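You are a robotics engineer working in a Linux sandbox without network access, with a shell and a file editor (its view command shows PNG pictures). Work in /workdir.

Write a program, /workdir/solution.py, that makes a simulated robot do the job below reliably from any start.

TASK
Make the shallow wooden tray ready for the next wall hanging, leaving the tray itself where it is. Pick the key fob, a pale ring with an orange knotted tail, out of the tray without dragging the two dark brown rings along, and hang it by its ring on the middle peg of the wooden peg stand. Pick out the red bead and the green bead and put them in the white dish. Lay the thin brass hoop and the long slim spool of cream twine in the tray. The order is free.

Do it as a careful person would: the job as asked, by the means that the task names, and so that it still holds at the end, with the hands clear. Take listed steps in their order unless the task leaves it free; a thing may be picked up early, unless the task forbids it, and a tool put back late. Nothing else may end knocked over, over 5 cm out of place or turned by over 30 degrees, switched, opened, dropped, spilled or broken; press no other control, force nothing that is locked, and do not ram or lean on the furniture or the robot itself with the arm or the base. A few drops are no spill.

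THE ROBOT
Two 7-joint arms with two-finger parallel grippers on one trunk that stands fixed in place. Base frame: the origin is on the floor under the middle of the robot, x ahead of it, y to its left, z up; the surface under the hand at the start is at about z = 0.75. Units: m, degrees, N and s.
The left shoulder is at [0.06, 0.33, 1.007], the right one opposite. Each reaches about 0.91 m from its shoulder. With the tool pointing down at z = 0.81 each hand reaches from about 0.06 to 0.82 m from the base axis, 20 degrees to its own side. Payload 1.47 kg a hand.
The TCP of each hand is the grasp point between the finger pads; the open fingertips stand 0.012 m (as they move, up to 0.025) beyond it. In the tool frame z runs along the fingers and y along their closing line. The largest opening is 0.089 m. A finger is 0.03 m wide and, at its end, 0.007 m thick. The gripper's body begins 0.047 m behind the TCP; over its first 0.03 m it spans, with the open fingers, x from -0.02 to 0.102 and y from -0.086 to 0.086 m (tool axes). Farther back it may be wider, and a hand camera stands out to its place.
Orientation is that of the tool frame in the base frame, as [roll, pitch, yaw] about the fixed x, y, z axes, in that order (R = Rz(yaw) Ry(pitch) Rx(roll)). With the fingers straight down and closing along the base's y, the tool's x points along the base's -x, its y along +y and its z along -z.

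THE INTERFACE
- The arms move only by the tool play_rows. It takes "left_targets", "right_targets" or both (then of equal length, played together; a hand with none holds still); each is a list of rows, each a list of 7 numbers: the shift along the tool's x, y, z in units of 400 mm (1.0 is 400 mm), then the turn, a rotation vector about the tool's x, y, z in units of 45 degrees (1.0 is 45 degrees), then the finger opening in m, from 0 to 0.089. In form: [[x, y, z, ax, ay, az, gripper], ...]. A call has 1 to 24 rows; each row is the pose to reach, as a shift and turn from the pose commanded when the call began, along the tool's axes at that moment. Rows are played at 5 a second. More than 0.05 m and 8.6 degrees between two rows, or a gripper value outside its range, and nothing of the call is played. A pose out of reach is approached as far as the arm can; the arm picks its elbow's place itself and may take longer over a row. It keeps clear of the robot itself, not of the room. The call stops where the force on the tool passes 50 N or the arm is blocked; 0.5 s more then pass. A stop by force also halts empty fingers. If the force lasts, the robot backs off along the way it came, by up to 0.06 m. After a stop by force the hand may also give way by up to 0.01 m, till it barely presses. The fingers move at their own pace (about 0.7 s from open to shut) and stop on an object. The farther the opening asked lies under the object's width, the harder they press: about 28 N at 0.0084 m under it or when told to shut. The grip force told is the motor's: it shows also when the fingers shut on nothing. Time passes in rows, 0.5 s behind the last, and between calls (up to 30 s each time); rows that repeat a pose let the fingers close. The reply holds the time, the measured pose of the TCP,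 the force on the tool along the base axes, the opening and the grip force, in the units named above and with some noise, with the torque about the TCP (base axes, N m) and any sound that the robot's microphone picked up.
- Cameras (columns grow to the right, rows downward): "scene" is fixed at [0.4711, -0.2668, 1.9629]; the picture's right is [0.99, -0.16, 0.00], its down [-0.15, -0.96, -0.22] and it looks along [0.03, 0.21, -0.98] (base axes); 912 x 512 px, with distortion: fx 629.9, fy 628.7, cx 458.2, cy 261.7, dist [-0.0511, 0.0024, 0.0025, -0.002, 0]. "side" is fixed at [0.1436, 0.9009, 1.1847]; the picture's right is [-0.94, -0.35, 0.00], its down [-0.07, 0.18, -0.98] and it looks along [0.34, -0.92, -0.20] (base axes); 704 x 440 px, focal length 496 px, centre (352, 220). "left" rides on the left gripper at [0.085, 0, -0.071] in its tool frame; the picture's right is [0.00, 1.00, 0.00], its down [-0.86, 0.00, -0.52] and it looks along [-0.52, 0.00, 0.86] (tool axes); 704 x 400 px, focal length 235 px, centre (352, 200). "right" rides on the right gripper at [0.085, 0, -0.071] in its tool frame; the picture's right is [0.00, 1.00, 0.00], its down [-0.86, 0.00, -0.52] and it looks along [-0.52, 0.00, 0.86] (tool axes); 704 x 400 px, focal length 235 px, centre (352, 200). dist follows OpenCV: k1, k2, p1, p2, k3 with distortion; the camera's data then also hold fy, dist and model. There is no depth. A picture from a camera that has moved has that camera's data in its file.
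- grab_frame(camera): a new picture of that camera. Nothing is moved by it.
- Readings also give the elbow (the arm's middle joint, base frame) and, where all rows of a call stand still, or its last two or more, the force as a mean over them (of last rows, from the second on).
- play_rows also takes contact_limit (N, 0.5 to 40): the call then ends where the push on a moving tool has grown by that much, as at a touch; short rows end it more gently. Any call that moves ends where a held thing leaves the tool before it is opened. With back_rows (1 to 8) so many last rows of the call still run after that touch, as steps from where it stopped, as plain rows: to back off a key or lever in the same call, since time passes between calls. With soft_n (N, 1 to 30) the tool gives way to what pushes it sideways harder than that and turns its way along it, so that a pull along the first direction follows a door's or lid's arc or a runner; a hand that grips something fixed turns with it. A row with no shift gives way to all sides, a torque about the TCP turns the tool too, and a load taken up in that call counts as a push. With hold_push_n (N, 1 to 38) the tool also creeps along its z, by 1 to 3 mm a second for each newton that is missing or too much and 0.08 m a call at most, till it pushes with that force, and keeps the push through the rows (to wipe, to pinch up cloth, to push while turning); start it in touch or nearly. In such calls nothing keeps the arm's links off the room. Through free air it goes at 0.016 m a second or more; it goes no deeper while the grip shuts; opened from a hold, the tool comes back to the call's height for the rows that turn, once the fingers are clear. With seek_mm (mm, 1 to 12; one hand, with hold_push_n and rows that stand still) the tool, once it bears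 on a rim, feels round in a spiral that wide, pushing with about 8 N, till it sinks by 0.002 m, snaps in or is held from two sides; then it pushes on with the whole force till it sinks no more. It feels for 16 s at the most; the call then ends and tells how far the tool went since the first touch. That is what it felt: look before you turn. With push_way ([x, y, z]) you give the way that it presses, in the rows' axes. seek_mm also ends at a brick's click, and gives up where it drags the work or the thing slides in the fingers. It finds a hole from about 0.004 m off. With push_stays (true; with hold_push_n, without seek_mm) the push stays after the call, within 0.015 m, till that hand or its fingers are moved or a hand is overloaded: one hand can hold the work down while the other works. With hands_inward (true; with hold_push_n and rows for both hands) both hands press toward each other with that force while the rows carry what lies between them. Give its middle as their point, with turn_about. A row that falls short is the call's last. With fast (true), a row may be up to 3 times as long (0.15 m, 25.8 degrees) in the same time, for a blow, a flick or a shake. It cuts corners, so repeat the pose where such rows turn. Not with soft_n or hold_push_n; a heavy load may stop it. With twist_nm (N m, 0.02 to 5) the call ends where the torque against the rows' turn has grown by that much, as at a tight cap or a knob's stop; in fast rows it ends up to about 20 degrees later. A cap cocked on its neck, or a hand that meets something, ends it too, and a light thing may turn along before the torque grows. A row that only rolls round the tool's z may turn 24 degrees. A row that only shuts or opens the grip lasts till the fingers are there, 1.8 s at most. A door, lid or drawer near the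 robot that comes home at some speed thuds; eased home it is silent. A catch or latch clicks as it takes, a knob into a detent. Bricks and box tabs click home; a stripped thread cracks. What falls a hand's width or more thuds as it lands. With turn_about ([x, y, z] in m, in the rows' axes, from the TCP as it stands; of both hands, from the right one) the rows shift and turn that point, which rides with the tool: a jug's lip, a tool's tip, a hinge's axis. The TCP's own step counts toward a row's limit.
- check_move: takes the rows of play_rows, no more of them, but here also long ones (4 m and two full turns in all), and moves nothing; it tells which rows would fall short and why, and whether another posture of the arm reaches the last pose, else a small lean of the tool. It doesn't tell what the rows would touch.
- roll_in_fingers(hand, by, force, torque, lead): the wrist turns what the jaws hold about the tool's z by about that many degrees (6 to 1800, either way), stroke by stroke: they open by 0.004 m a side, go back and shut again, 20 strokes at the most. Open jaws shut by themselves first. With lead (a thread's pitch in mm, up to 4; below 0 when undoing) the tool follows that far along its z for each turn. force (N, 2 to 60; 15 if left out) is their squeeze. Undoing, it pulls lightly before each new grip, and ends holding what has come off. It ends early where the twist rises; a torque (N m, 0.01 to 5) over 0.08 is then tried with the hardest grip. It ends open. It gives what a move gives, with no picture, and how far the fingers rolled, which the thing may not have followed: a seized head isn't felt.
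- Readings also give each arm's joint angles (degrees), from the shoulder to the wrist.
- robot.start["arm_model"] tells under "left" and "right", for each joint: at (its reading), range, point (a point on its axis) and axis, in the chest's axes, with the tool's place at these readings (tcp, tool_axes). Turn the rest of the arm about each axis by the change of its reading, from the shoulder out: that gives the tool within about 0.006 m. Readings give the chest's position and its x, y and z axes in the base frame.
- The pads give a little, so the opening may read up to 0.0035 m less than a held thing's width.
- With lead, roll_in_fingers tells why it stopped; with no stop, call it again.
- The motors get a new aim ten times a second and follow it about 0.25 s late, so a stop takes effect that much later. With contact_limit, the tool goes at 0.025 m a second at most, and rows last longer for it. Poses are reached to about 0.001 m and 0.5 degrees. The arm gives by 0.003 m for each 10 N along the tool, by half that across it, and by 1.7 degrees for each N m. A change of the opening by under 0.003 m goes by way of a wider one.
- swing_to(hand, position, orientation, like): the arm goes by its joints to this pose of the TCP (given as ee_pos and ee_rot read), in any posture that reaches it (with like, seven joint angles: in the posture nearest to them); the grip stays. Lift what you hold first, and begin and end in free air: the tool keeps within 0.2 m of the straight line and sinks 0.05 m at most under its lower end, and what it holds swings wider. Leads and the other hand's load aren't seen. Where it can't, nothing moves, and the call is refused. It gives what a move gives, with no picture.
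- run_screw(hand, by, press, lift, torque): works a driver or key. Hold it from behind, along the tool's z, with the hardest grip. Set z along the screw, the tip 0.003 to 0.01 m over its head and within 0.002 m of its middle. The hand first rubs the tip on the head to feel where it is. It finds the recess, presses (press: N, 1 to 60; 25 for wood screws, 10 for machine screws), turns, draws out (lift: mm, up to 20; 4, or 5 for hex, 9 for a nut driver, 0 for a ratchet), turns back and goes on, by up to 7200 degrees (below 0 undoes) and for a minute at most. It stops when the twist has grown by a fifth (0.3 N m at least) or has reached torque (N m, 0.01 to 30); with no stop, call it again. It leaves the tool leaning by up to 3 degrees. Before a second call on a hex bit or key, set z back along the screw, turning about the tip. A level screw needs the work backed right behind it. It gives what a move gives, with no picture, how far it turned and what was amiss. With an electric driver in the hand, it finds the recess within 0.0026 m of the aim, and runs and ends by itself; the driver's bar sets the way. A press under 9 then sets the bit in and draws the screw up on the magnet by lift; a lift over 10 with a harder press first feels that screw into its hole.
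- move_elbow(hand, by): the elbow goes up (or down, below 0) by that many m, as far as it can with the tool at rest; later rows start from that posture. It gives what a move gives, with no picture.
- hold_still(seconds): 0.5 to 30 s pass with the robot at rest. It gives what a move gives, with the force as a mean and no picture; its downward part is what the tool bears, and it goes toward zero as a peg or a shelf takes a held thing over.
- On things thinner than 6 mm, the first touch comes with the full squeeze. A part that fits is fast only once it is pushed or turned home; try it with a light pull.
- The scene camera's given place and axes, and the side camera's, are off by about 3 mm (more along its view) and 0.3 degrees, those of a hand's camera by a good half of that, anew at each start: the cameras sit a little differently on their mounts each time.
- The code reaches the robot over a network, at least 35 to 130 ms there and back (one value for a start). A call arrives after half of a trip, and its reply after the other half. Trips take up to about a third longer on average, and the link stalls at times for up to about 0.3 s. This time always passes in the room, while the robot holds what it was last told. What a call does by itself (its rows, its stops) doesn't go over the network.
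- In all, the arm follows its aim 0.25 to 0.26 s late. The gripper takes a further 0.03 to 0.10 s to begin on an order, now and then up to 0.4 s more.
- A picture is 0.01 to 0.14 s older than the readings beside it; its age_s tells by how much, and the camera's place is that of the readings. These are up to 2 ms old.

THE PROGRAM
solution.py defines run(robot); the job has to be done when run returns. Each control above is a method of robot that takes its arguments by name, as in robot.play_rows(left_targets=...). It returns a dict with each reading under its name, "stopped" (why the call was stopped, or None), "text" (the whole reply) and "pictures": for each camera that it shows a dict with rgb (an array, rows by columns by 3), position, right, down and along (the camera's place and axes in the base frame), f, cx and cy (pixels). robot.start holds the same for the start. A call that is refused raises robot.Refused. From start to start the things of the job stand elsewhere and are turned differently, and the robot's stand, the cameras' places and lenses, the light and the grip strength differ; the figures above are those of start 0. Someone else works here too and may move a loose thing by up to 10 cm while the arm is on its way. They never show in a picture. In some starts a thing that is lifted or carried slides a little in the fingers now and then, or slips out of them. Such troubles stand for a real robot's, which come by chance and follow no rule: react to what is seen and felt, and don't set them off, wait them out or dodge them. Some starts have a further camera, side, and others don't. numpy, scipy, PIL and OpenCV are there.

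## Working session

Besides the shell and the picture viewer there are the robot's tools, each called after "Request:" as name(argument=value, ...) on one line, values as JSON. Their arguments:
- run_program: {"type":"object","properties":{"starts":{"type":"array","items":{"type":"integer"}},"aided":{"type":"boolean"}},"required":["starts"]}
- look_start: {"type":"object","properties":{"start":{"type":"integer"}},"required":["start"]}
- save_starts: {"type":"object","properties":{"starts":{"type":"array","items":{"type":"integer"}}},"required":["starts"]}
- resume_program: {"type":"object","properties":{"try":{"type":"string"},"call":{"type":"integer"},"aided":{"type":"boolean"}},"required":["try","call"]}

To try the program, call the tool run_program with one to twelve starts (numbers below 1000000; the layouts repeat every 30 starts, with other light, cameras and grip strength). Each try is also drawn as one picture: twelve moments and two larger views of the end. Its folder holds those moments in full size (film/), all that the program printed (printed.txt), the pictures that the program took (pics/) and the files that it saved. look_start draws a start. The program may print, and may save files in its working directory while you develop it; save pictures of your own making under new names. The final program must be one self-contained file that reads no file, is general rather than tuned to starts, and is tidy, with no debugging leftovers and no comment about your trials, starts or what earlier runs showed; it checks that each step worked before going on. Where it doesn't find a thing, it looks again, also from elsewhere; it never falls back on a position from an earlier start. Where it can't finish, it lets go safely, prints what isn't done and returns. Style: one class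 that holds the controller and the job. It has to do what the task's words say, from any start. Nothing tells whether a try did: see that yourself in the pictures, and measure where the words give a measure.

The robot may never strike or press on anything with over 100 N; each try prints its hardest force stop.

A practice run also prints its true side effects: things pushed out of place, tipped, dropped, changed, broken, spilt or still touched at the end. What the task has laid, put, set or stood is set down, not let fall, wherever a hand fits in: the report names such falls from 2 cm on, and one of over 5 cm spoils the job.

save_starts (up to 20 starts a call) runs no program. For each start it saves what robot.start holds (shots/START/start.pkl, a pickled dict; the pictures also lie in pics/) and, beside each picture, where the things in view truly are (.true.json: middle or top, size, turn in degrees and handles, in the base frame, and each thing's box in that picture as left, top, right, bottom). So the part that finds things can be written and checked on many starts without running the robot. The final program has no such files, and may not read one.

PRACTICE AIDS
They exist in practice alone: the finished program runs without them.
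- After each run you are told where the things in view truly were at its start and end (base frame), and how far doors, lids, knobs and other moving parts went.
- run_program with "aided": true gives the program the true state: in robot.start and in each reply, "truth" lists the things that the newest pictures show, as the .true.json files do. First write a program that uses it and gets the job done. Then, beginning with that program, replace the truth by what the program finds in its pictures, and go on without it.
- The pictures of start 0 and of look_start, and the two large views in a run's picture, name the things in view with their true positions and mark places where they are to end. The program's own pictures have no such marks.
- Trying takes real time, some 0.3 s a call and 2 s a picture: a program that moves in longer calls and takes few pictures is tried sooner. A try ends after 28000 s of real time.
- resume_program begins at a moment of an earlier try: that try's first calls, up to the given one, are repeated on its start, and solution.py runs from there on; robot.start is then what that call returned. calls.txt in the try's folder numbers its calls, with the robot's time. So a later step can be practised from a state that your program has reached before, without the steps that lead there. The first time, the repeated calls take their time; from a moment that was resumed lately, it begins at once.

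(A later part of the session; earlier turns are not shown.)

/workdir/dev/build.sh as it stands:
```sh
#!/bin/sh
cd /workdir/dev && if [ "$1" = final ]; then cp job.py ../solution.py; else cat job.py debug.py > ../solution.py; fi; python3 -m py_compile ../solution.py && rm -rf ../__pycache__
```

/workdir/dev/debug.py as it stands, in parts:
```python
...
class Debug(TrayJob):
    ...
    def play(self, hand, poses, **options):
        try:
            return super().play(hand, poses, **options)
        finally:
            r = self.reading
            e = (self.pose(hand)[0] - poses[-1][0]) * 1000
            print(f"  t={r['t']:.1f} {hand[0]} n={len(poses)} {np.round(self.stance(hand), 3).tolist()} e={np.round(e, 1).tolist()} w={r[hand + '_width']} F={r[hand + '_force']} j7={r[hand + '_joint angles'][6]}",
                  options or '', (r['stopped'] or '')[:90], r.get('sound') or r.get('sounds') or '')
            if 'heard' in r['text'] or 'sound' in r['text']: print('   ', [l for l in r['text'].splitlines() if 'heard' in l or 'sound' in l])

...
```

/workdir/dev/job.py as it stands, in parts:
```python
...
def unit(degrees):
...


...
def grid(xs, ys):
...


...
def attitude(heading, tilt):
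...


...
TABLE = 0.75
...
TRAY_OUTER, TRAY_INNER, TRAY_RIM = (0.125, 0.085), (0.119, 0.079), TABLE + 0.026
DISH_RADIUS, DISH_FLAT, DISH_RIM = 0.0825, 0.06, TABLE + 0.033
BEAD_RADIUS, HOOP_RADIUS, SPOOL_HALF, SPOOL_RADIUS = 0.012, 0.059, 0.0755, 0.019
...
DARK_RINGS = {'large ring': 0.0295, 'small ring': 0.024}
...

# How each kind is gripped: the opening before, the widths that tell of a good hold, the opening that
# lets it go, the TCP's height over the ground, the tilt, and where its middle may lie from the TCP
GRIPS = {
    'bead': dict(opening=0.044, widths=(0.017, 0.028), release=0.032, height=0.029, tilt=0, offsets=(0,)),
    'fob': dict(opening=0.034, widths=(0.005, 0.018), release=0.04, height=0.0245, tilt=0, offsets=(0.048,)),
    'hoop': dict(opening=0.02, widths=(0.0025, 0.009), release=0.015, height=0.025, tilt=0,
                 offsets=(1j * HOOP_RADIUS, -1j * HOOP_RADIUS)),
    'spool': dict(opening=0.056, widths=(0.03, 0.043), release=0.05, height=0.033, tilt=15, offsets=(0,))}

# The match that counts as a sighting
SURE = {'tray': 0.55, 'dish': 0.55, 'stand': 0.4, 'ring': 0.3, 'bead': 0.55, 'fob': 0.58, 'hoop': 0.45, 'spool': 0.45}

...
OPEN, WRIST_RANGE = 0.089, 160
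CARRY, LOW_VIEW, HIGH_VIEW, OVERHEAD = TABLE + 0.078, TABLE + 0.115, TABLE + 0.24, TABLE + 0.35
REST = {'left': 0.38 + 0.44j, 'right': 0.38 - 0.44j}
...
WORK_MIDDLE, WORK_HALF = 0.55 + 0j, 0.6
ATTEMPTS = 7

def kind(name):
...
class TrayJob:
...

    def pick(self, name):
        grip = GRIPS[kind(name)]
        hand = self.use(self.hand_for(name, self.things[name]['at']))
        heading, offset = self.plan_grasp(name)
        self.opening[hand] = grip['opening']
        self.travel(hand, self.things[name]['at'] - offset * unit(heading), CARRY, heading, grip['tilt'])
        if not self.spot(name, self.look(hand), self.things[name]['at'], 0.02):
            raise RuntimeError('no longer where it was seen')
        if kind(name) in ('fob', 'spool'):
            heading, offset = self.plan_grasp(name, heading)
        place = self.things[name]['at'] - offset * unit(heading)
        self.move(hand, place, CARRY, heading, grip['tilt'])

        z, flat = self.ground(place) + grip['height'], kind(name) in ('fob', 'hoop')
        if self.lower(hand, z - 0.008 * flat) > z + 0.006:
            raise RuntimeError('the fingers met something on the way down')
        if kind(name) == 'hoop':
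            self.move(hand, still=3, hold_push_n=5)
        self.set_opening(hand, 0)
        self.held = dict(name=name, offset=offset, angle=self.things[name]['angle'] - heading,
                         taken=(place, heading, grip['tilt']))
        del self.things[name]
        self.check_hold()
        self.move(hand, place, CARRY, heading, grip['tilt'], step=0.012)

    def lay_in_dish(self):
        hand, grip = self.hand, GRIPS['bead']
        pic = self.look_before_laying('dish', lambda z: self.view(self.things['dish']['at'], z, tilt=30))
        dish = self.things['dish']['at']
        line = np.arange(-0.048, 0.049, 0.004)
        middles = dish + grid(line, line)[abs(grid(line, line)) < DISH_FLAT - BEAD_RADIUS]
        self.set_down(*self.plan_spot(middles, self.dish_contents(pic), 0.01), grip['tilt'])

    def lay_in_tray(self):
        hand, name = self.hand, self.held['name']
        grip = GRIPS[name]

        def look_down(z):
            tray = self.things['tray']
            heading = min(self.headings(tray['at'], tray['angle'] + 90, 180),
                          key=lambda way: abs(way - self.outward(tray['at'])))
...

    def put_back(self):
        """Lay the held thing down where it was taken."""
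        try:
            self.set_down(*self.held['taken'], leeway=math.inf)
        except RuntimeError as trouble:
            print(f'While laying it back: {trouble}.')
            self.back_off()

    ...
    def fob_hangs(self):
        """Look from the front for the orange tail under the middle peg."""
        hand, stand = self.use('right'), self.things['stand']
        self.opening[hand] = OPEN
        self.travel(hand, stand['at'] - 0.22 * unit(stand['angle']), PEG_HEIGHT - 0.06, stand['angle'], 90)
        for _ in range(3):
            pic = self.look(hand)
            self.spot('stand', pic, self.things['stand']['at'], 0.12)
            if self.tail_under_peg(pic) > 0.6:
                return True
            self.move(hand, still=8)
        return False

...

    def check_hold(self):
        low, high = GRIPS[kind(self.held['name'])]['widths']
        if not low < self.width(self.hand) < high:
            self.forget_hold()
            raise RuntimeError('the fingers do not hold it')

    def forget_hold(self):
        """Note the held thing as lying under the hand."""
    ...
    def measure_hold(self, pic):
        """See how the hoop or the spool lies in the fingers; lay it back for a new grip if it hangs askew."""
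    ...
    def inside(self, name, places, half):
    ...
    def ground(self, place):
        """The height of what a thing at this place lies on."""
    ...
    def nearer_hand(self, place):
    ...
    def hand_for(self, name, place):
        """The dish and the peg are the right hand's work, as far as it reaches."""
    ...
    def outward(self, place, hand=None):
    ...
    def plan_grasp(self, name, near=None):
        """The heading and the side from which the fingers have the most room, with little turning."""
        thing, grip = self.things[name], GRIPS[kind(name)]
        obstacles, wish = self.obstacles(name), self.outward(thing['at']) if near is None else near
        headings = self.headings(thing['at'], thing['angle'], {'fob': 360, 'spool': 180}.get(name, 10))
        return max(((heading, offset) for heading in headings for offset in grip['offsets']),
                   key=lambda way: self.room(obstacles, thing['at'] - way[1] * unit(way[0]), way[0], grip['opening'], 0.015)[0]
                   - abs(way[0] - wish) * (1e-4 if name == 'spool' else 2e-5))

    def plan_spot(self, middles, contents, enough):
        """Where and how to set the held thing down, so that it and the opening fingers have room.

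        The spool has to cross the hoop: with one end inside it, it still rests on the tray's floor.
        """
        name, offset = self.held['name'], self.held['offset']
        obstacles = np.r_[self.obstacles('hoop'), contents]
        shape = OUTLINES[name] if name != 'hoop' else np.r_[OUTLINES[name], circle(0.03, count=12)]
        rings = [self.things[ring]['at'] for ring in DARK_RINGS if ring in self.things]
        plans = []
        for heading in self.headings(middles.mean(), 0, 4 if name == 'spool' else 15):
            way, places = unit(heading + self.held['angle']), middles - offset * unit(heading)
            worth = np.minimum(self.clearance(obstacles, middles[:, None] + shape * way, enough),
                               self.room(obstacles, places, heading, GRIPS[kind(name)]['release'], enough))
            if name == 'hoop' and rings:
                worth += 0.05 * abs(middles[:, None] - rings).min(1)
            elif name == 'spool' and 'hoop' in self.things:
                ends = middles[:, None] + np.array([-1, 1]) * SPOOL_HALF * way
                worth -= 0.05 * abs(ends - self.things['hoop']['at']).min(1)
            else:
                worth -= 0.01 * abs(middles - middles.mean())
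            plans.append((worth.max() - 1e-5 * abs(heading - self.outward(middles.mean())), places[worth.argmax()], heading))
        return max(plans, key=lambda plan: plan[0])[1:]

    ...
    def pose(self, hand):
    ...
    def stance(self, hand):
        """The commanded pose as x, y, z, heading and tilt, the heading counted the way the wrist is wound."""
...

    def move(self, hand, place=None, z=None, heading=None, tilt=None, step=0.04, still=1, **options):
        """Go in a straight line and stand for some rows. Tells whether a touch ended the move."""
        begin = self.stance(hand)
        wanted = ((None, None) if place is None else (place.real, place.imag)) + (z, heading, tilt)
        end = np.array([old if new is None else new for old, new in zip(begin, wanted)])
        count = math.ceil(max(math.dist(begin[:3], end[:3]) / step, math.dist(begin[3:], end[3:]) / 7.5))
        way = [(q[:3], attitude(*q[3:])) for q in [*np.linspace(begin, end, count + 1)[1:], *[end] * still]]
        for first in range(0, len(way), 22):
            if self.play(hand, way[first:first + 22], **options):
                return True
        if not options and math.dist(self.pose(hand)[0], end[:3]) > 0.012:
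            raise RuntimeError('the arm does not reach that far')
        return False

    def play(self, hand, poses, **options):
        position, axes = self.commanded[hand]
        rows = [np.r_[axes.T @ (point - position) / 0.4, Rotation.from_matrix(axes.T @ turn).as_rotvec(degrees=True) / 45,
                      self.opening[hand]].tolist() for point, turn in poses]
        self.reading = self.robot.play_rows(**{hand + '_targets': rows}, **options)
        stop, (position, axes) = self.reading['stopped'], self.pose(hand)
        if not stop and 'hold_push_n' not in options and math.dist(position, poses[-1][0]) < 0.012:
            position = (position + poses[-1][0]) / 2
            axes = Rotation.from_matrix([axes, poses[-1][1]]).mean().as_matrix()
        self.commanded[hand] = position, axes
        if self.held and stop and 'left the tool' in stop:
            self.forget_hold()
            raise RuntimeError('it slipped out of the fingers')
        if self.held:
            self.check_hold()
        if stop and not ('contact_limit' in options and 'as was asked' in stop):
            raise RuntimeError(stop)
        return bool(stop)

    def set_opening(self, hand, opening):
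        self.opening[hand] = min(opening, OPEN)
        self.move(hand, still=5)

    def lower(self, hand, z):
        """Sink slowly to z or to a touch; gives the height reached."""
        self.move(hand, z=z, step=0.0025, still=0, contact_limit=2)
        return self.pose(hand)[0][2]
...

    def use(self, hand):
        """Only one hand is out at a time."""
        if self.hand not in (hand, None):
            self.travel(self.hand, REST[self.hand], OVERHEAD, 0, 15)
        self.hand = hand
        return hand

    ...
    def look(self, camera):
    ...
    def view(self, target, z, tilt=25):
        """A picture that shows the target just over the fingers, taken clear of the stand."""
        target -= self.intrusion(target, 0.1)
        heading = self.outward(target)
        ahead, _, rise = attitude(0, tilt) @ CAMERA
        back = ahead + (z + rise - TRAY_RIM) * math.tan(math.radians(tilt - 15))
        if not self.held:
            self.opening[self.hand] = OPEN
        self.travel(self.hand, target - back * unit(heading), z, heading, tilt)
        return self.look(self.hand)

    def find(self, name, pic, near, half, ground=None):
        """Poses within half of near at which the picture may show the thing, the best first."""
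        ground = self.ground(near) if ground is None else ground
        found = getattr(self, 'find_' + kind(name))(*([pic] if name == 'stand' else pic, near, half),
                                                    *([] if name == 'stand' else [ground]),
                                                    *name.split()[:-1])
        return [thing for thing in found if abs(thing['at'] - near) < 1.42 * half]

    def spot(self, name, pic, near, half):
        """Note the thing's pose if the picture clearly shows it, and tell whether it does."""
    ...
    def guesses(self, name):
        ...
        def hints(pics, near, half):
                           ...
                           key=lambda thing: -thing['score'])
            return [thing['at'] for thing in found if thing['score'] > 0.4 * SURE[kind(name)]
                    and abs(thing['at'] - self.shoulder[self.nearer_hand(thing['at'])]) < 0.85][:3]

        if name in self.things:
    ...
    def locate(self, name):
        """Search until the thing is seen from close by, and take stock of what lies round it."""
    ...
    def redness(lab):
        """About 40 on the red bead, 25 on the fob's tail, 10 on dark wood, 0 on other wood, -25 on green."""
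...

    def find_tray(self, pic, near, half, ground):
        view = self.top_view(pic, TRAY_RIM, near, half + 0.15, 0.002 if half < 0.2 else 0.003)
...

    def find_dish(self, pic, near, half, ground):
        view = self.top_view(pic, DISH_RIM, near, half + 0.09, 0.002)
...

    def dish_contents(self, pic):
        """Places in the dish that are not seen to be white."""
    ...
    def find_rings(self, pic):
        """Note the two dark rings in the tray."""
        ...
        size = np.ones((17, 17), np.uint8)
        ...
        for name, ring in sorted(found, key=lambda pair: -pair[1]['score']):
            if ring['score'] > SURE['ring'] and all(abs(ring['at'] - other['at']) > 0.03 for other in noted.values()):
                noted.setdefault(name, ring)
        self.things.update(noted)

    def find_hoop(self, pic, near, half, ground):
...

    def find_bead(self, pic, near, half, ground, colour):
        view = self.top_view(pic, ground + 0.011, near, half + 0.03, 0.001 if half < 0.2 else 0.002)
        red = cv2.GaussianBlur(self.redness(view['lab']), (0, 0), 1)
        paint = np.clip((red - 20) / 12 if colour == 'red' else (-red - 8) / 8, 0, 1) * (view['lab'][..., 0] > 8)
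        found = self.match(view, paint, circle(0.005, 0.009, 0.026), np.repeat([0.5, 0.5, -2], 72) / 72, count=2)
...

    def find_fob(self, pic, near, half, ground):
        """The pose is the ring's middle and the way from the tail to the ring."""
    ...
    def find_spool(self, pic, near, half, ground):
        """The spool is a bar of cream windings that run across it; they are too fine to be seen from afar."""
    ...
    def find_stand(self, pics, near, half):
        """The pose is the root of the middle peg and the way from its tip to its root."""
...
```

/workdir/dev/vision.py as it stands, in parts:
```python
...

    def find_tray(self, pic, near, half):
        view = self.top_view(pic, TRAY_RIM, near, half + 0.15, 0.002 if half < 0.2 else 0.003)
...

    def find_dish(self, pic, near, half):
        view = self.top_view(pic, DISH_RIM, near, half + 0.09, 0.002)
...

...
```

View /workdir/dev/m1.png

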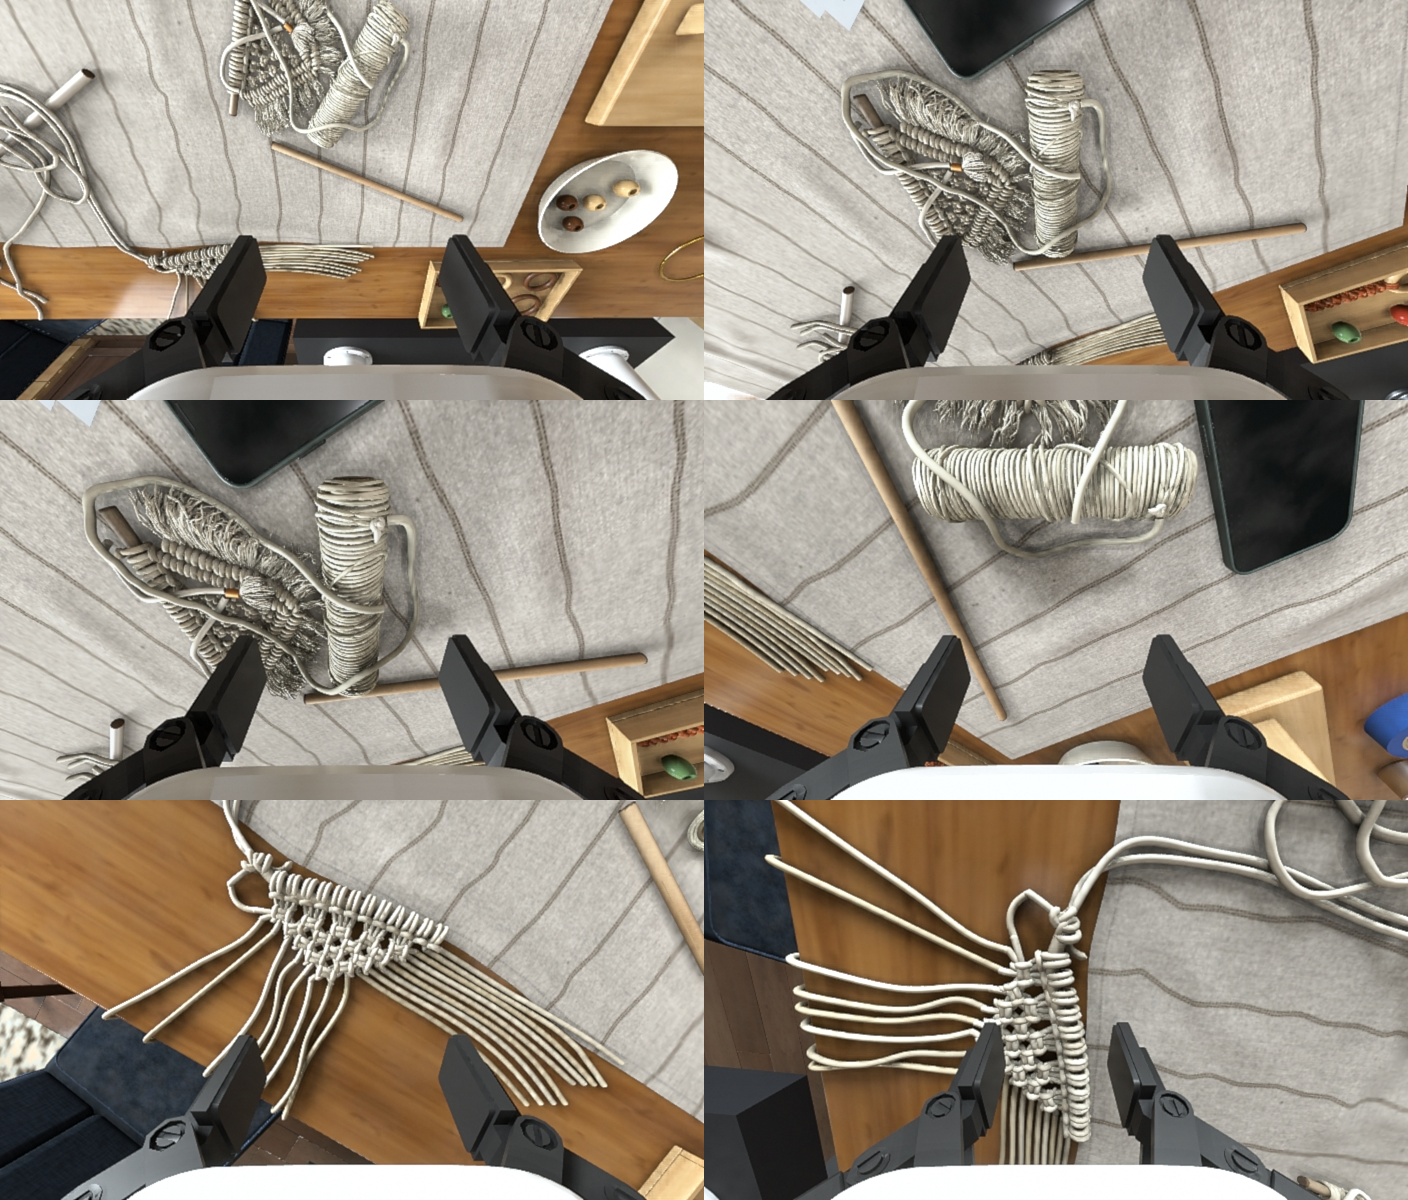

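```bash
cd /workdir/dev; cp job.py job_v1.py; python3 - <<'EOF'
import re
s=open('job.py').read()
def rep(a,b,n=1):
    global s
    assert s.count(a)>=1, a
    assert n is None or s.count(a)==n, (a, s.count(a))
    s=s.replace(a,b)

rep("""# How each kind is gripped: the opening before, the widths that tell of a good hold, the opening that
# lets it go, the TCP's height over the ground, the tilt, and where its middle may lie from the TCP
GRIPS = {
    'bead': dict(opening=0.044, widths=(0.017, 0.028), release=0.032, height=0.029, tilt=0, offsets=(0,)),
    'fob': dict(opening=0.034, widths=(0.005, 0.018), release=0.04, height=0.0245, tilt=0, offsets=(0.048,)),
    'hoop': dict(opening=0.02, widths=(0.0025, 0.009), release=0.015, height=0.025, tilt=0,
                 offsets=(1j * HOOP_RADIUS, -1j * HOOP_RADIUS)),
    'spool': dict(opening=0.056, widths=(0.03, 0.043), release=0.05, height=0.033, tilt=15, offsets=(0,))}
""","""# How each kind is gripped: the opening before, the widths that tell of a good hold, the opening that
# lets it go, the TCP's height over the ground, the tilt, and where its middle may lie from the TCP.
# The hoop is held well only when its curve is wedged across the whole width of the pads.
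GRIPS = {
    'bead': dict(opening=0.044, widths=(0.017, 0.028), release=0.032, height=0.029, tilt=0, offsets=(0,)),
    'fob': dict(opening=0.034, widths=(0.005, 0.018), release=0.04, height=0.0245, tilt=0, offsets=(0.048,)),
    'hoop': dict(opening=0.02, widths=(0.0061, 0.01), release=0.015, height=0.025, tilt=0,
                 offsets=(1j * HOOP_RADIUS, -1j * HOOP_RADIUS)),
    'spool': dict(opening=0.056, widths=(0.03, 0.043), release=0.05, height=0.035, tilt=15, offsets=(0,))}
""")
rep("'ring': 0.3, 'bead': 0.55, 'fob': 0.58, 'hoop': 0.45, 'spool': 0.45}","'ring': 0.45, 'bead': 0.55, 'fob': 0.58, 'hoop': 0.45, 'spool': 0.7}")
rep("CARRY, LOW_VIEW, HIGH_VIEW, OVERHEAD = TABLE + 0.078,","CARRY, LOW_VIEW, HIGH_VIEW, OVERHEAD = TABLE + 0.078,")
rep("ATTEMPTS = 7","ATTEMPTS = 8")

a=s.index("    def pick(self, name):"); b=s.index("    def put_back(self):")
s=s[:a]+'''    def pick(self, name):
        grip = GRIPS[kind(name)]
        hand = self.use(self.hand_for(name, self.things[name]['at']))
        heading, offset = self.plan_grasp(name)
        self.opening[hand] = grip['opening']
        self.travel(hand, self.things[name]['at'] - offset * unit(heading), CARRY, heading, grip['tilt'])
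        if not self.spot(name, self.look(hand), self.things[name]['at'], 0.02):
            raise RuntimeError('no longer where it was seen')
        if kind(name) in ('fob', 'spool'):
            heading, offset = self.plan_grasp(name, heading)
        place = self.things[name]['at'] - offset * unit(heading)
        self.move(hand, place, CARRY, heading, grip['tilt'])

        z, flat = self.ground(place) + grip['height'], name in ('fob', 'hoop')
        reached = self.lower(hand, z - 0.008 * flat)
        if reached > z + 0.006:
            raise RuntimeError('the fingers met something on the way down')
        if name == 'hoop':
            self.move(hand, z=reached - 0.0015, still=2)
        self.set_opening(hand, 0)
        self.held = dict(name=name, offset=offset, angle=self.things[name]['angle'] - heading,
                         taken=(place, heading, grip['tilt']))
        del self.things[name]
        self.check_hold()
        self.move(hand, place, self.carry_height(), heading, grip['tilt'], step=0.012, still=0)

    def lay_in_dish(self):
        pic = self.look_before_laying('dish', lambda z: self.view(self.things['dish']['at'], z, tilt=30))
        line = np.arange(-0.048, 0.049, 0.004)
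        middles = self.things['dish']['at'] + grid(line, line)[abs(grid(line, line)) < DISH_FLAT - BEAD_RADIUS]
        self.set_down(*self.plan_spot(middles, self.dish_contents(pic), 0.01), GRIPS['bead']['tilt'])

    def lay_in_tray(self):
        tilt = GRIPS[self.held['name']]['tilt']

        def plan():
            tray = self.things['tray']
            middles = grid(np.arange(-0.06, 0.061, 0.003), np.arange(-0.03, 0.031, 0.003))
            return self.plan_spot(tray['at'] + middles * unit(tray['angle']), [], 0.009)

        def look_down(z):
            place, heading = plan()
            self.travel(self.hand, place, z, heading, tilt)
            return self.look(self.hand)

        pic = self.look_before_laying('tray', look_down)
        self.find_rings(pic)
        self.measure_hold(pic)
        self.set_down(*plan(), tilt)

    def look_before_laying(self, name, look_from):
        """Make sure of where a vessel stands, from as low as will do."""
        for z in (self.carry_height(), LOW_VIEW, HIGH_VIEW):
            pic, known = look_from(z), self.things[name]['at']
            if self.spot(name, pic, known, 0.12) and abs(self.things[name]['at'] - known) < 0.015:
                return pic
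        self.put_back()
        self.locate(name)
        raise RuntimeError(f'the {name} was not where it had been seen')

    def set_down(self, place, heading, tilt, leeway=0.012):
        """Lower the held thing until it rests, let go and rise."""
        hand, grip = self.hand, GRIPS[kind(self.held['name'])]
        self.travel(hand, place, self.carry_height(), heading, tilt, still=0)
        z = self.ground(place) + grip['height']
        if self.lower(hand, z - 0.008) > z + leeway:
            raise RuntimeError('it came to rest too high')
        self.forget_hold()
        self.set_opening(hand, grip['release'])
        self.move(hand, place, CARRY, heading, tilt, step=0.012)

'''+s[b:]

rep('''    def check_hold(self):
''','''    def carry_height(self):
        """Just clear of the rims, so that what slips does not fall far."""
        return CARRY - 0.01 * (bool(self.held) and self.held['name'] == 'hoop')

    def check_hold(self):
''')

rep('''        headings = self.headings(thing['at'], thing['angle'], {'fob': 360, 'spool': 180}.get(name, 10))
        return max(((heading, offset) for heading in headings for offset in grip['offsets']),
                   key=lambda way: self.room(obstacles, thing['at'] - way[1] * unit(way[0]), way[0], grip['opening'], 0.015)[0]
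                   - abs(way[0] - wish) * (1e-4 if name == 'spool' else 2e-5))
''','''        free_end = sum(self.things['tray']['at'] - self.things[ring]['at'] for ring in DARK_RINGS if ring in self.things)

        def worth(way):
            heading, reach = way[0], way[1] * unit(way[0])
            room = self.room(obstacles, thing['at'] - reach, heading, grip['opening'], 0.015)[0]
            return (room + 0.4 * (name == 'hoop') * (reach * np.conj(free_end)).real
                    - abs(heading - wish) * (1e-4 if name == 'spool' else 2e-5))

        headings = self.headings(thing['at'], thing['angle'], {'fob': 360, 'spool': 180}.get(name, 10))
        return max(((heading, offset) for heading in headings for offset in grip['offsets']), key=worth)
''')
rep('''        """The heading and the side from which the fingers have the most room, with little turning."""''',
'''        """The heading and the side from which the fingers have the most room, with little turning.

        The hoop is best taken so that it points to the tray's free end: it creeps out of the pads on a long way.
        """''')
rep('''        plans = []
        for heading in self.headings(middles.mean(), 0, 4 if name == 'spool' else 15):
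''','''        plans, now = [], self.stance(self.hand)[3]
        for heading in self.headings(middles.mean(), now, 4 if name == 'spool' else 15):
''')
rep("plans.append((worth.max() - 1e-5 * abs(heading - self.outward(middles.mean())), places[worth.argmax()], heading))",
    "plans.append((worth.max() - 1e-5 * abs(heading - now), places[worth.argmax()], heading))")

a=s.index("    def move(self, hand, place=None"); b=s.index("    def use(self, hand):")
s=s[:a]+'''    def move(self, hand, place=None, z=None, heading=None, tilt=None, step=0.04, still=1, **options):
        """Go in a straight line and stand for some rows. Tells whether a touch ended the move."""
        wanted = ((None, None) if place is None else (place.real, place.imag)) + (z, heading, tilt)
        end = np.array([old if new is None else new for old, new in zip(self.stance(hand), wanted)])

        def rows_left(step):
            return max(math.dist(self.stance(hand)[:3], end[:3]) / step, math.dist(self.stance(hand)[3:], end[3:]) / 7.5)

        while True:
            before = rows_left(0.03)
            steps = [*np.linspace(self.stance(hand), end, math.ceil(rows_left(step)) + 1)[1:], *[end] * still] or [end]
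            if self.play(hand, [(q[:3], attitude(*q[3:])) for q in steps[:24]], **options):
                return True
            if len(steps) <= 24 and rows_left(0.03) < 0.3:
                return False
            if rows_left(0.03) > before - 0.1:
                raise RuntimeError('the arm does not reach that far')

    def play(self, hand, poses, **options):
        position, axes = self.commanded[hand]
        rows = [np.r_[axes.T @ (point - position) / 0.4, Rotation.from_matrix(axes.T @ turn).as_rotvec(degrees=True) / 45,
                      self.opening[hand]].tolist() for point, turn in poses]
        self.reading = self.robot.play_rows(**{hand + '_targets': rows}, **options)
        stop, (position, axes) = self.reading['stopped'] or '', self.pose(hand)
        if not stop and math.dist(position, poses[-1][0]) < 0.012:
            position = (position + poses[-1][0]) / 2
            axes = Rotation.from_matrix([axes, poses[-1][1]]).mean().as_matrix()
        self.commanded[hand] = position, axes
        touched, slipped = 'as was asked' in stop, 'left the tool' in stop
        if self.held and slipped:
            self.forget_hold()
            raise RuntimeError('it slipped out of the fingers')
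        if self.held:
            self.check_hold()
        if stop and not touched and not slipped:
            raise RuntimeError(stop)
        return touched

    def set_opening(self, hand, opening):
        self.opening[hand] = min(opening, OPEN)
        self.move(hand, still=5)

    def lower(self, hand, z):
        """Sink ever more slowly to z or to a touch; gives the height reached."""
        if not self.move(hand, z=z + 0.016, step=0.005, still=0, contact_limit=2):
            self.move(hand, z=z, step=0.0025, still=0, contact_limit=2)
        return self.pose(hand)[0][2]

    def travel(self, hand, place, z, heading, tilt, still=2):
        """Go over the things on the table, and come to rest."""
        if self.stance(hand)[2] < self.carry_height() - 0.005:
            self.move(hand, z=self.carry_height(), step=0.012)
        self.move(hand, place, z, heading, tilt, step=0.035 if self.held else 0.04, still=still)

'''+s[b:]

rep('''        heading = self.outward(target)
        ahead, _, rise''','''        heading, distance = self.outward(target), abs(target - self.shoulder[self.hand])
        tilt *= np.interp(distance, (0.26, 0.4), (0, 1))
        ahead, _, rise''')
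rep('''        found = getattr(self, 'find_' + kind(name))(*([pic] if name == 'stand' else pic, near, half),
                                                    *([] if name == 'stand' else [ground]),
                                                    *name.split()[:-1])
''','''        found = {'stand': lambda: self.find_stand([pic], near, half),
                 'tray': lambda: self.find_tray(pic, near, half),
                 'dish': lambda: self.find_dish(pic, near, half),
                 'bead': lambda: self.find_bead(pic, near, half, ground, red=name == 'red bead'),
                 'fob': lambda: self.find_fob(pic, near, half, ground),
                 'hoop': lambda: self.find_hoop(pic, near, half, ground),
                 'spool': lambda: self.find_spool(pic, near, half, ground)}[kind(name)]()
''')
rep("def find_tray(self, pic, near, half, ground):","def find_tray(self, pic, near, half):")
rep("def find_dish(self, pic, near, half, ground):","def find_dish(self, pic, near, half):")
rep("def find_bead(self, pic, near, half, ground, colour):","def find_bead(self, pic, near, half, ground, red):")
rep('''        red = cv2.GaussianBlur(self.redness(view['lab']), (0, 0), 1)
        paint = np.clip((red - 20) / 12 if colour == 'red' else (-red - 8) / 8, 0, 1)''','''        redness = cv2.GaussianBlur(self.redness(view['lab']), (0, 0), 1)
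        paint = np.clip((redness - 20) / 12 if red else (-redness - 8) / 8, 0, 1)''')
rep('''            if ring['score'] > SURE['ring'] and all(abs(ring['at'] - other['at']) > 0.03 for other in noted.values()):
''','''            if (ring['evidence'] > SURE['ring'] and self.inside('tray', ring['at'], np.subtract(TRAY_INNER, 0.018))
                    and all(abs(ring['at'] - other['at']) > 0.03 for other in noted.values())):
''')
rep('''            return [thing['at'] for thing in found if thing['score'] > 0.4 * SURE[kind(name)]
                    and abs(thing['at'] - self.shoulder[self.nearer_hand(thing['at'])]) < 0.85][:3]
''','''            places = []
            for thing in found:
                if thing['score'] > 0.4 * SURE[kind(name)] and all(abs(thing['at'] - place) > 0.12 for place in places):
                    places.append(thing['at'])
            return places[:3]
''')
rep('''            for _ in range(3):
                self.use(self.hand_for(name, guess))
                pic''','''            for _ in range(3):
                if not 0.17 < abs(guess - self.shoulder[self.hand_for(name, guess)]) < 0.85:
                    break
                self.use(self.hand_for(name, guess))
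                pic''')
open('job.py','w').write(s)
d=open('debug.py').read()
d=d.replace("""j7={r[hand + '_joint angles'][6]}\"""","""j={[round(j) for j in r[hand + '_joint angles']]}\"""")
open('debug.py','w').write(d)
EOF
./build.sh; grep -n "joint angles" debug.py
```

```text
87:            print(f"  t={r['t']:.1f} {hand[0]} n={len(poses)} {np.round(self.stance(hand), 3).tolist()} e={np.round(e, 1).tolist()} w={r[hand + '_width']} F={r[hand + '_force']} j={[round(j) for j in r[hand + '_joint angles']]}",
```

Request:
run_program(starts=[1,2], aided=true)

```text
start 1: the program ran to its end; ended at 564 s after 254 calls; force stops 0; side effects: none; picture: runs/017_start1/film.png
truly, at the start (base frame, m): knotted key fob middle [0.328, -0.038, 0.761], turned 4.0 degrees; middle peg top [0.725, -0.13, 1.138], turned -90.0 degrees; wooden bead middle [0.401, -0.003, 0.767], turned -86.0 degrees; bead dish middle [0.56, -0.03, 0.767], turned 90.0 degrees; wooden bead middle [0.405, -0.068, 0.767], turned -86.0 degrees; brass hoop middle [0.418, -0.328, 0.752], turned -94.0 degrees; ring tray top [0.36, 0.004, 0.755], turned -86.0 degrees; twine spool middle [0.714, 0.32, 0.77], turned -124.0 degrees; ring tray middle [0.36, 0.004, 0.763], turned -86.0 degrees; small wooden ring middle [0.315, 0.081, 0.761], turned -86.0 degrees; large wooden ring middle [0.39, 0.081, 0.761], turned -86.0 degrees
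truly, at the end (base frame, m): knotted key fob middle [0.733, -0.131, 1.079], turned -88.0 degrees; middle peg top [0.725, -0.13, 1.138], turned -90.0 degrees; wooden bead middle [0.543, -0.058, 0.766], turned -67.0 degrees; bead dish middle [0.56, -0.03, 0.767], turned 90.0 degrees; wooden bead middle [0.597, -0.019, 0.766], turned -57.0 degrees; brass hoop middle [0.356, -0.048, 0.758], turned -93.0 degrees; ring tray top [0.362, 0.004, 0.755], turned -86.0 degrees; twine spool middle [0.632, 0.208, 0.773], turned 81.0 degrees; ring tray middle [0.362, 0.004, 0.763], turned -86.0 degrees; small wooden ring middle [0.316, 0.081, 0.761], turned -86.0 degrees; large wooden ring middle [0.391, 0.082, 0.761], turned -86.0 degrees; working cord middle [0.403, 0.438, 0.752]; working cord middle [0.412, 0.429, 0.752]; working cord middle [0.42, 0.421, 0.752]; working cord middle [0.427, 0.413, 0.752]; working cord middle [0.436, 0.414, 0.752]
truly, parts that move: phone side button slides from 0 (shut) to 1 (open) mm: -0 at the start, -0 to -0 on the way, -0 at the end
[10, 28, 2, 117, -6, 20, 9]   
  t=538.9 l n=5 [0.629, 0.216, 0.827, -6.896, 15.05] e=[-1.1, 0.2, -1.1] w=0.0503 F=[0.8, -0.2, -0.2] j=[9, 23, 3, 117, -5, 25, 8]   
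spool: it did not lie level in the fingers.
  t=540.7 l n=5 [0.628, 0.216, 0.827, -6.911, 15.075] e=[-0.6, 0.1, -0.6] w=0.0623 F=[0.0, 0.4, -0.1] j=[9, 23, 3, 117, -5, 25, 8]   
  t=541.7 l n=2 [0.628, 0.216, 0.828, -6.919, 15.088] e=[-0.1, 0.1, 0.0] w=0.0623 F=[0.0, 0.5, -0.7] j=[9, 23, 3, 117, -5, 25, 8]   
  t=543.3 l n=5 [0.551, 0.233, 0.865, -11.282, 25.15] e=[0.3, 0.5, 0.3] w=0.0884 F=[-0.3, 0.3, 0.0] j=[6, 4, 5, 142, -2, 9, 1]   
   TRUTH pic 53 twine spool [0.367, -0.029, 0.851] -> [0.632, 0.208, 0.773] yaw 81.0 tilt 93
  pic 53 left
    find spool in 53 half 0.12: e=(4.5,-1.3) a=172/81 s=0.99 | e=(53.8,140.6) a=115/81 s=0.47 0.5s
== hoop
  t=546.7 l n=11 [0.38, 0.44, 1.101, -0.15, 15.05] e=[-0.9, 0.7, 1.1] w=0.0884 F=[-0.2, -0.8, 0.7] j=[-7, -40, -11, 133, -3, 72, -16]   
  t=549.9 r n=13 [0.3, -0.103, 0.865, 43.407, 25.0] e=[1.9, 0.6, 0.0] w=0.0888 F=[-0.5, 0.6, -0.1] j=[-45, -41, 63, 156, -104, -47, 98]   
  pic 54 right
    find hoop in 54 half 0.12: e=(1.2,-0.2) a=-1/-93 s=0.55 | e=(45.8,-12.4) a=-0/-93 s=0.11 0.0s
    find tray in 54 half 0.1: e=(-0.1,-0.0) a=94/-86 s=0.70 | e=(43.8,-35.8) a=4/-86 s=0.50 0.9s
    rings ['e=(1.0,-4.9) a=-1/-86 s=0.67', 'e=(-1.1,-6.4) a=-1/-86 s=0.87']
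== fob
  t=554.3 r n=13 [0.543, -0.139, 1.076, 1.414, 90.0] e=[1.0, 0.3, 0.2] w=0.0888 F=[0.7, -0.5, 0.4] j=[-66, -76, 79, 155, -7, -43, 78]   
  pic 55 right
    find stand in 55 half 0.12: e=(3.8,-3.8) a=1/0 s=0.65 | e=(3.7,-3.9) a=1/0 s=0.65 0.8s
    tail 0.99
== green bead
  t=558.5 r n=12 [0.528, -0.06, 0.864, 30.113, 24.9] e=[-0.9, -1.0, -1.5] w=0.0888 F=[-0.6, 0.0, -0.1] j=[-136, -10, 167, 134, 8, 12, -7]   
  pic 56 right
    find green bead in 56 half 0.12: e=(0.1,0.0) a=1/-57 s=0.85 | e=(-49.4,-0.5) a=0/90 s=0.00 0.0s
    find dish in 56 half 0.1: e=(1.0,-0.9) a=-2/90 s=0.83 0.0s
== red bead
  t=560.1 r n=4 [0.474, -0.097, 0.865, 29.369, 25.1] e=[0.2, 1.0, -0.5] w=0.0888 F=[-0.4, -0.8, -0.4] j=[-131, 1, 161, 148, -2, 8, 1]   
  pic 57 right
    find red bead in 57 half 0.12: e=(1.2,0.2) a=-0/-67 s=0.94 | e=(-104.3,-38.3) a=0/90 s=0.00 0.0s
    find dish in 57 half 0.1: e=(-0.4,-2.3) a=2/90 s=0.80 | e=(-26.2,2.0) a=-2/90 s=0.42 0.0s
  t=563.5 r n=13 [0.381, -0.44, 1.1, -0.063, 15.05] e=[1.1, 0.3, -0.2] w=0.0888 F=[0.4, 0.7, -0.2] j=[-149, 51, 147, 132, -27, 79, 7]   
Not in its place: spool.

start 2: the program ran to its end; ended at 629 s after 281 calls; force stops 0; side effects: none; picture: runs/017_start2/film.png
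truly, at the start (base frame, m): knotted key fob middle [0.323, 0.063, 0.761], turned 0.0 degrees; middle peg top [0.725, -0.13, 1.138], turned -90.0 degrees; wooden bead middle [0.398, 0.093, 0.767], turned -90.0 degrees; bead dish middle [0.56, -0.03, 0.767], turned 90.0 degrees; wooden bead middle [0.398, 0.028, 0.767], turned -90.0 degrees; brass hoop middle [0.329, -0.338, 0.752], turned -113.0 degrees; ring tray top [0.358, 0.103, 0.755], turned -90.0 degrees; twine spool middle [0.714, 0.32, 0.77], turned -124.0 degrees; ring tray middle [0.358, 0.103, 0.763], turned -90.0 degrees; small wooden ring middle [0.318, 0.183, 0.761], turned -90.0 degrees; large wooden ring middle [0.393, 0.178, 0.761], turned -90.0 degrees
truly, at the end (base frame, m): knotted key fob middle [0.733, -0.129, 1.079], turned -91.0 degrees; middle peg top [0.725, -0.13, 1.138], turned -90.0 degrees; wooden bead middle [0.596, -0.019, 0.766], turned -70.0 degrees; bead dish middle [0.56, -0.03, 0.767], turned 90.0 degrees; wooden bead middle [0.537, -0.059, 0.766], turned -75.0 degrees; brass hoop middle [0.341, 0.052, 0.758], turned -94.0 degrees; ring tray top [0.346, 0.102, 0.755], turned -86.0 degrees; twine spool middle [0.484, 0.153, 0.774], turned -171.0 degrees; ring tray middle [0.346, 0.102, 0.763], turned -86.0 degrees; small wooden ring middle [0.303, 0.179, 0.761], turned -87.0 degrees; large wooden ring middle [0.378, 0.179, 0.761], turned -87.0 degrees; working cord middle [0.403, 0.438, 0.752]; working cord middle [0.412, 0.429, 0.752]; working cord middle [0.42, 0.421, 0.752]; working cord middle [0.427, 0.413, 0.752]; working cord middle [0.436, 0.414, 0.752]
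truly, parts that move: phone side button slides from 0 (shut) to 1 (open) mm: -0 at the start, -0 to -0 on the way, -0 at the end
n seen.
  t=599.2 r n=5 [0.302, 0.036, 0.865, 56.296, 24.775] e=[-0.0, 0.5, 0.1] w=0.0888 F=[-0.7, 0.6, 0.5] j=[-57, -43, 89, 132, -102, -50, 109]   
  t=600.2 r n=2 [0.302, 0.036, 0.865, 56.269, 24.738] e=[-0.0, 0.2, -0.9] w=0.0888 F=[-0.3, 0.1, 0.7] j=[-57, -43, 89, 132, -102, -50, 109]   
  t=604.0 r n=16 [0.38, -0.44, 1.099, 0.113, 15.05] e=[-0.4, 0.0, -1.3] w=0.0888 F=[-0.1, 0.1, -0.4] j=[-97, -21, 53, 106, -152, -77, 132]   
  t=606.7 l n=11 [0.411, 0.19, 0.865, -21.693, 25.1] e=[-0.6, 0.4, -0.6] w=0.0888 F=[0.5, 0.3, -0.3] j=[44, -21, -31, 164, -38, 11, 27]   
  pic 58 left
    find spool in 58 half 0.12: e=(1.2,-4.4) a=131/-171 s=0.90 | e=(33.1,164.1) a=169/-171 s=0.38 0.4s
    find tray in 58 half 0.1: e=(-1.2,-5.8) a=94/-86 s=0.75 | e=(-37.1,-50.1) a=5/-86 s=0.50 0.8s
    rings ['e=(-0.6,-5.7) a=2/-87 s=0.65', 'e=(1.2,-2.5) a=-1/-87 s=0.61']
== hoop
  t=611.0 l n=11 [0.38, 0.439, 1.1, -0.024, 14.95] e=[-0.8, -1.5, 0.1] w=0.0888 F=[0.3, -1.1, 0.0] j=[32, -51, -33, 132, -27, 79, 8]   
  t=614.6 r n=15 [0.301, -0.01, 0.865, 52.927, 25.05] e=[-0.6, -1.5, 0.9] w=0.0888 F=[-0.4, -0.4, 1.4] j=[-51, -40, 80, 142, -102, -47, 105]   
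  pic 59 right
    find hoop in 59 half 0.12: e=(0.4,1.2) a=0/-94 s=0.59 | e=(46.8,-13.8) a=1/-94 s=0.19 0.0s
    find tray in 59 half 0.1: e=(0.2,0.8) a=94/-86 s=0.77 | e=(1.1,-87.4) a=89/-86 s=0.42 0.9s
    rings ['e=(-0.6,-5.7) a=2/-87 s=0.65', 'e=(-2.2,-4.4) a=1/-87 s=0.68']
== fob
  t=619.1 r n=14 [0.543, -0.134, 1.076, 0.412, 90.05] e=[1.8, -1.2, -0.2] w=0.0888 F=[-0.2, 0.6, 0.3] j=[-65, -79, 78, 154, -10, -40, 83]   
  pic 60 right
    find stand in 60 half 0.12: e=(4.4,-2.1) a=1/0 s=0.69 | e=(4.5,-2.0) a=1/0 s=0.69 1.1s
    tail 1.00
== green bead
  t=623.4 r n=12 [0.469, -0.097, 0.865, 29.801, 25.0] e=[0.2, 1.4, 0.3] w=0.0888 F=[-0.9, 0.2, 0.7] j=[-93, -33, 102, 124, -113, -40, 118]   
  pic 61 right
    find green bead in 61 half 0.12: e=(1.3,1.2) a=0/-75 s=0.97 0.0s
    find dish in 61 half 0.1: e=(-0.9,-1.3) a=1/90 s=0.88 0.0s
== red bead
  t=625.0 r n=4 [0.528, -0.058, 0.865, 30.027, 25.0] e=[-0.7, 0.7, -0.5] w=0.0888 F=[1.0, -0.6, 0.3] j=[-104, -46, 109, 105, -110, -49, 125]   
  pic 62 right
    find red bead in 62 half 0.12: e=(1.1,1.1) a=2/-70 s=0.95 | e=(-49.4,-1.4) a=0/90 s=0.00 0.0s
    find dish in 62 half 0.1: e=(0.9,-0.5) a=2/90 s=0.84 0.0s
  t=628.6 r n=14 [0.38, -0.439, 1.1, 0.063, 15.05] e=[1.0, 1.3, -0.3] w=0.0888 F=[-0.1, -0.4, 0.4] j=[-103, -24, 56, 106, -149, -79, 128]   
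Not in its place: spool.
```

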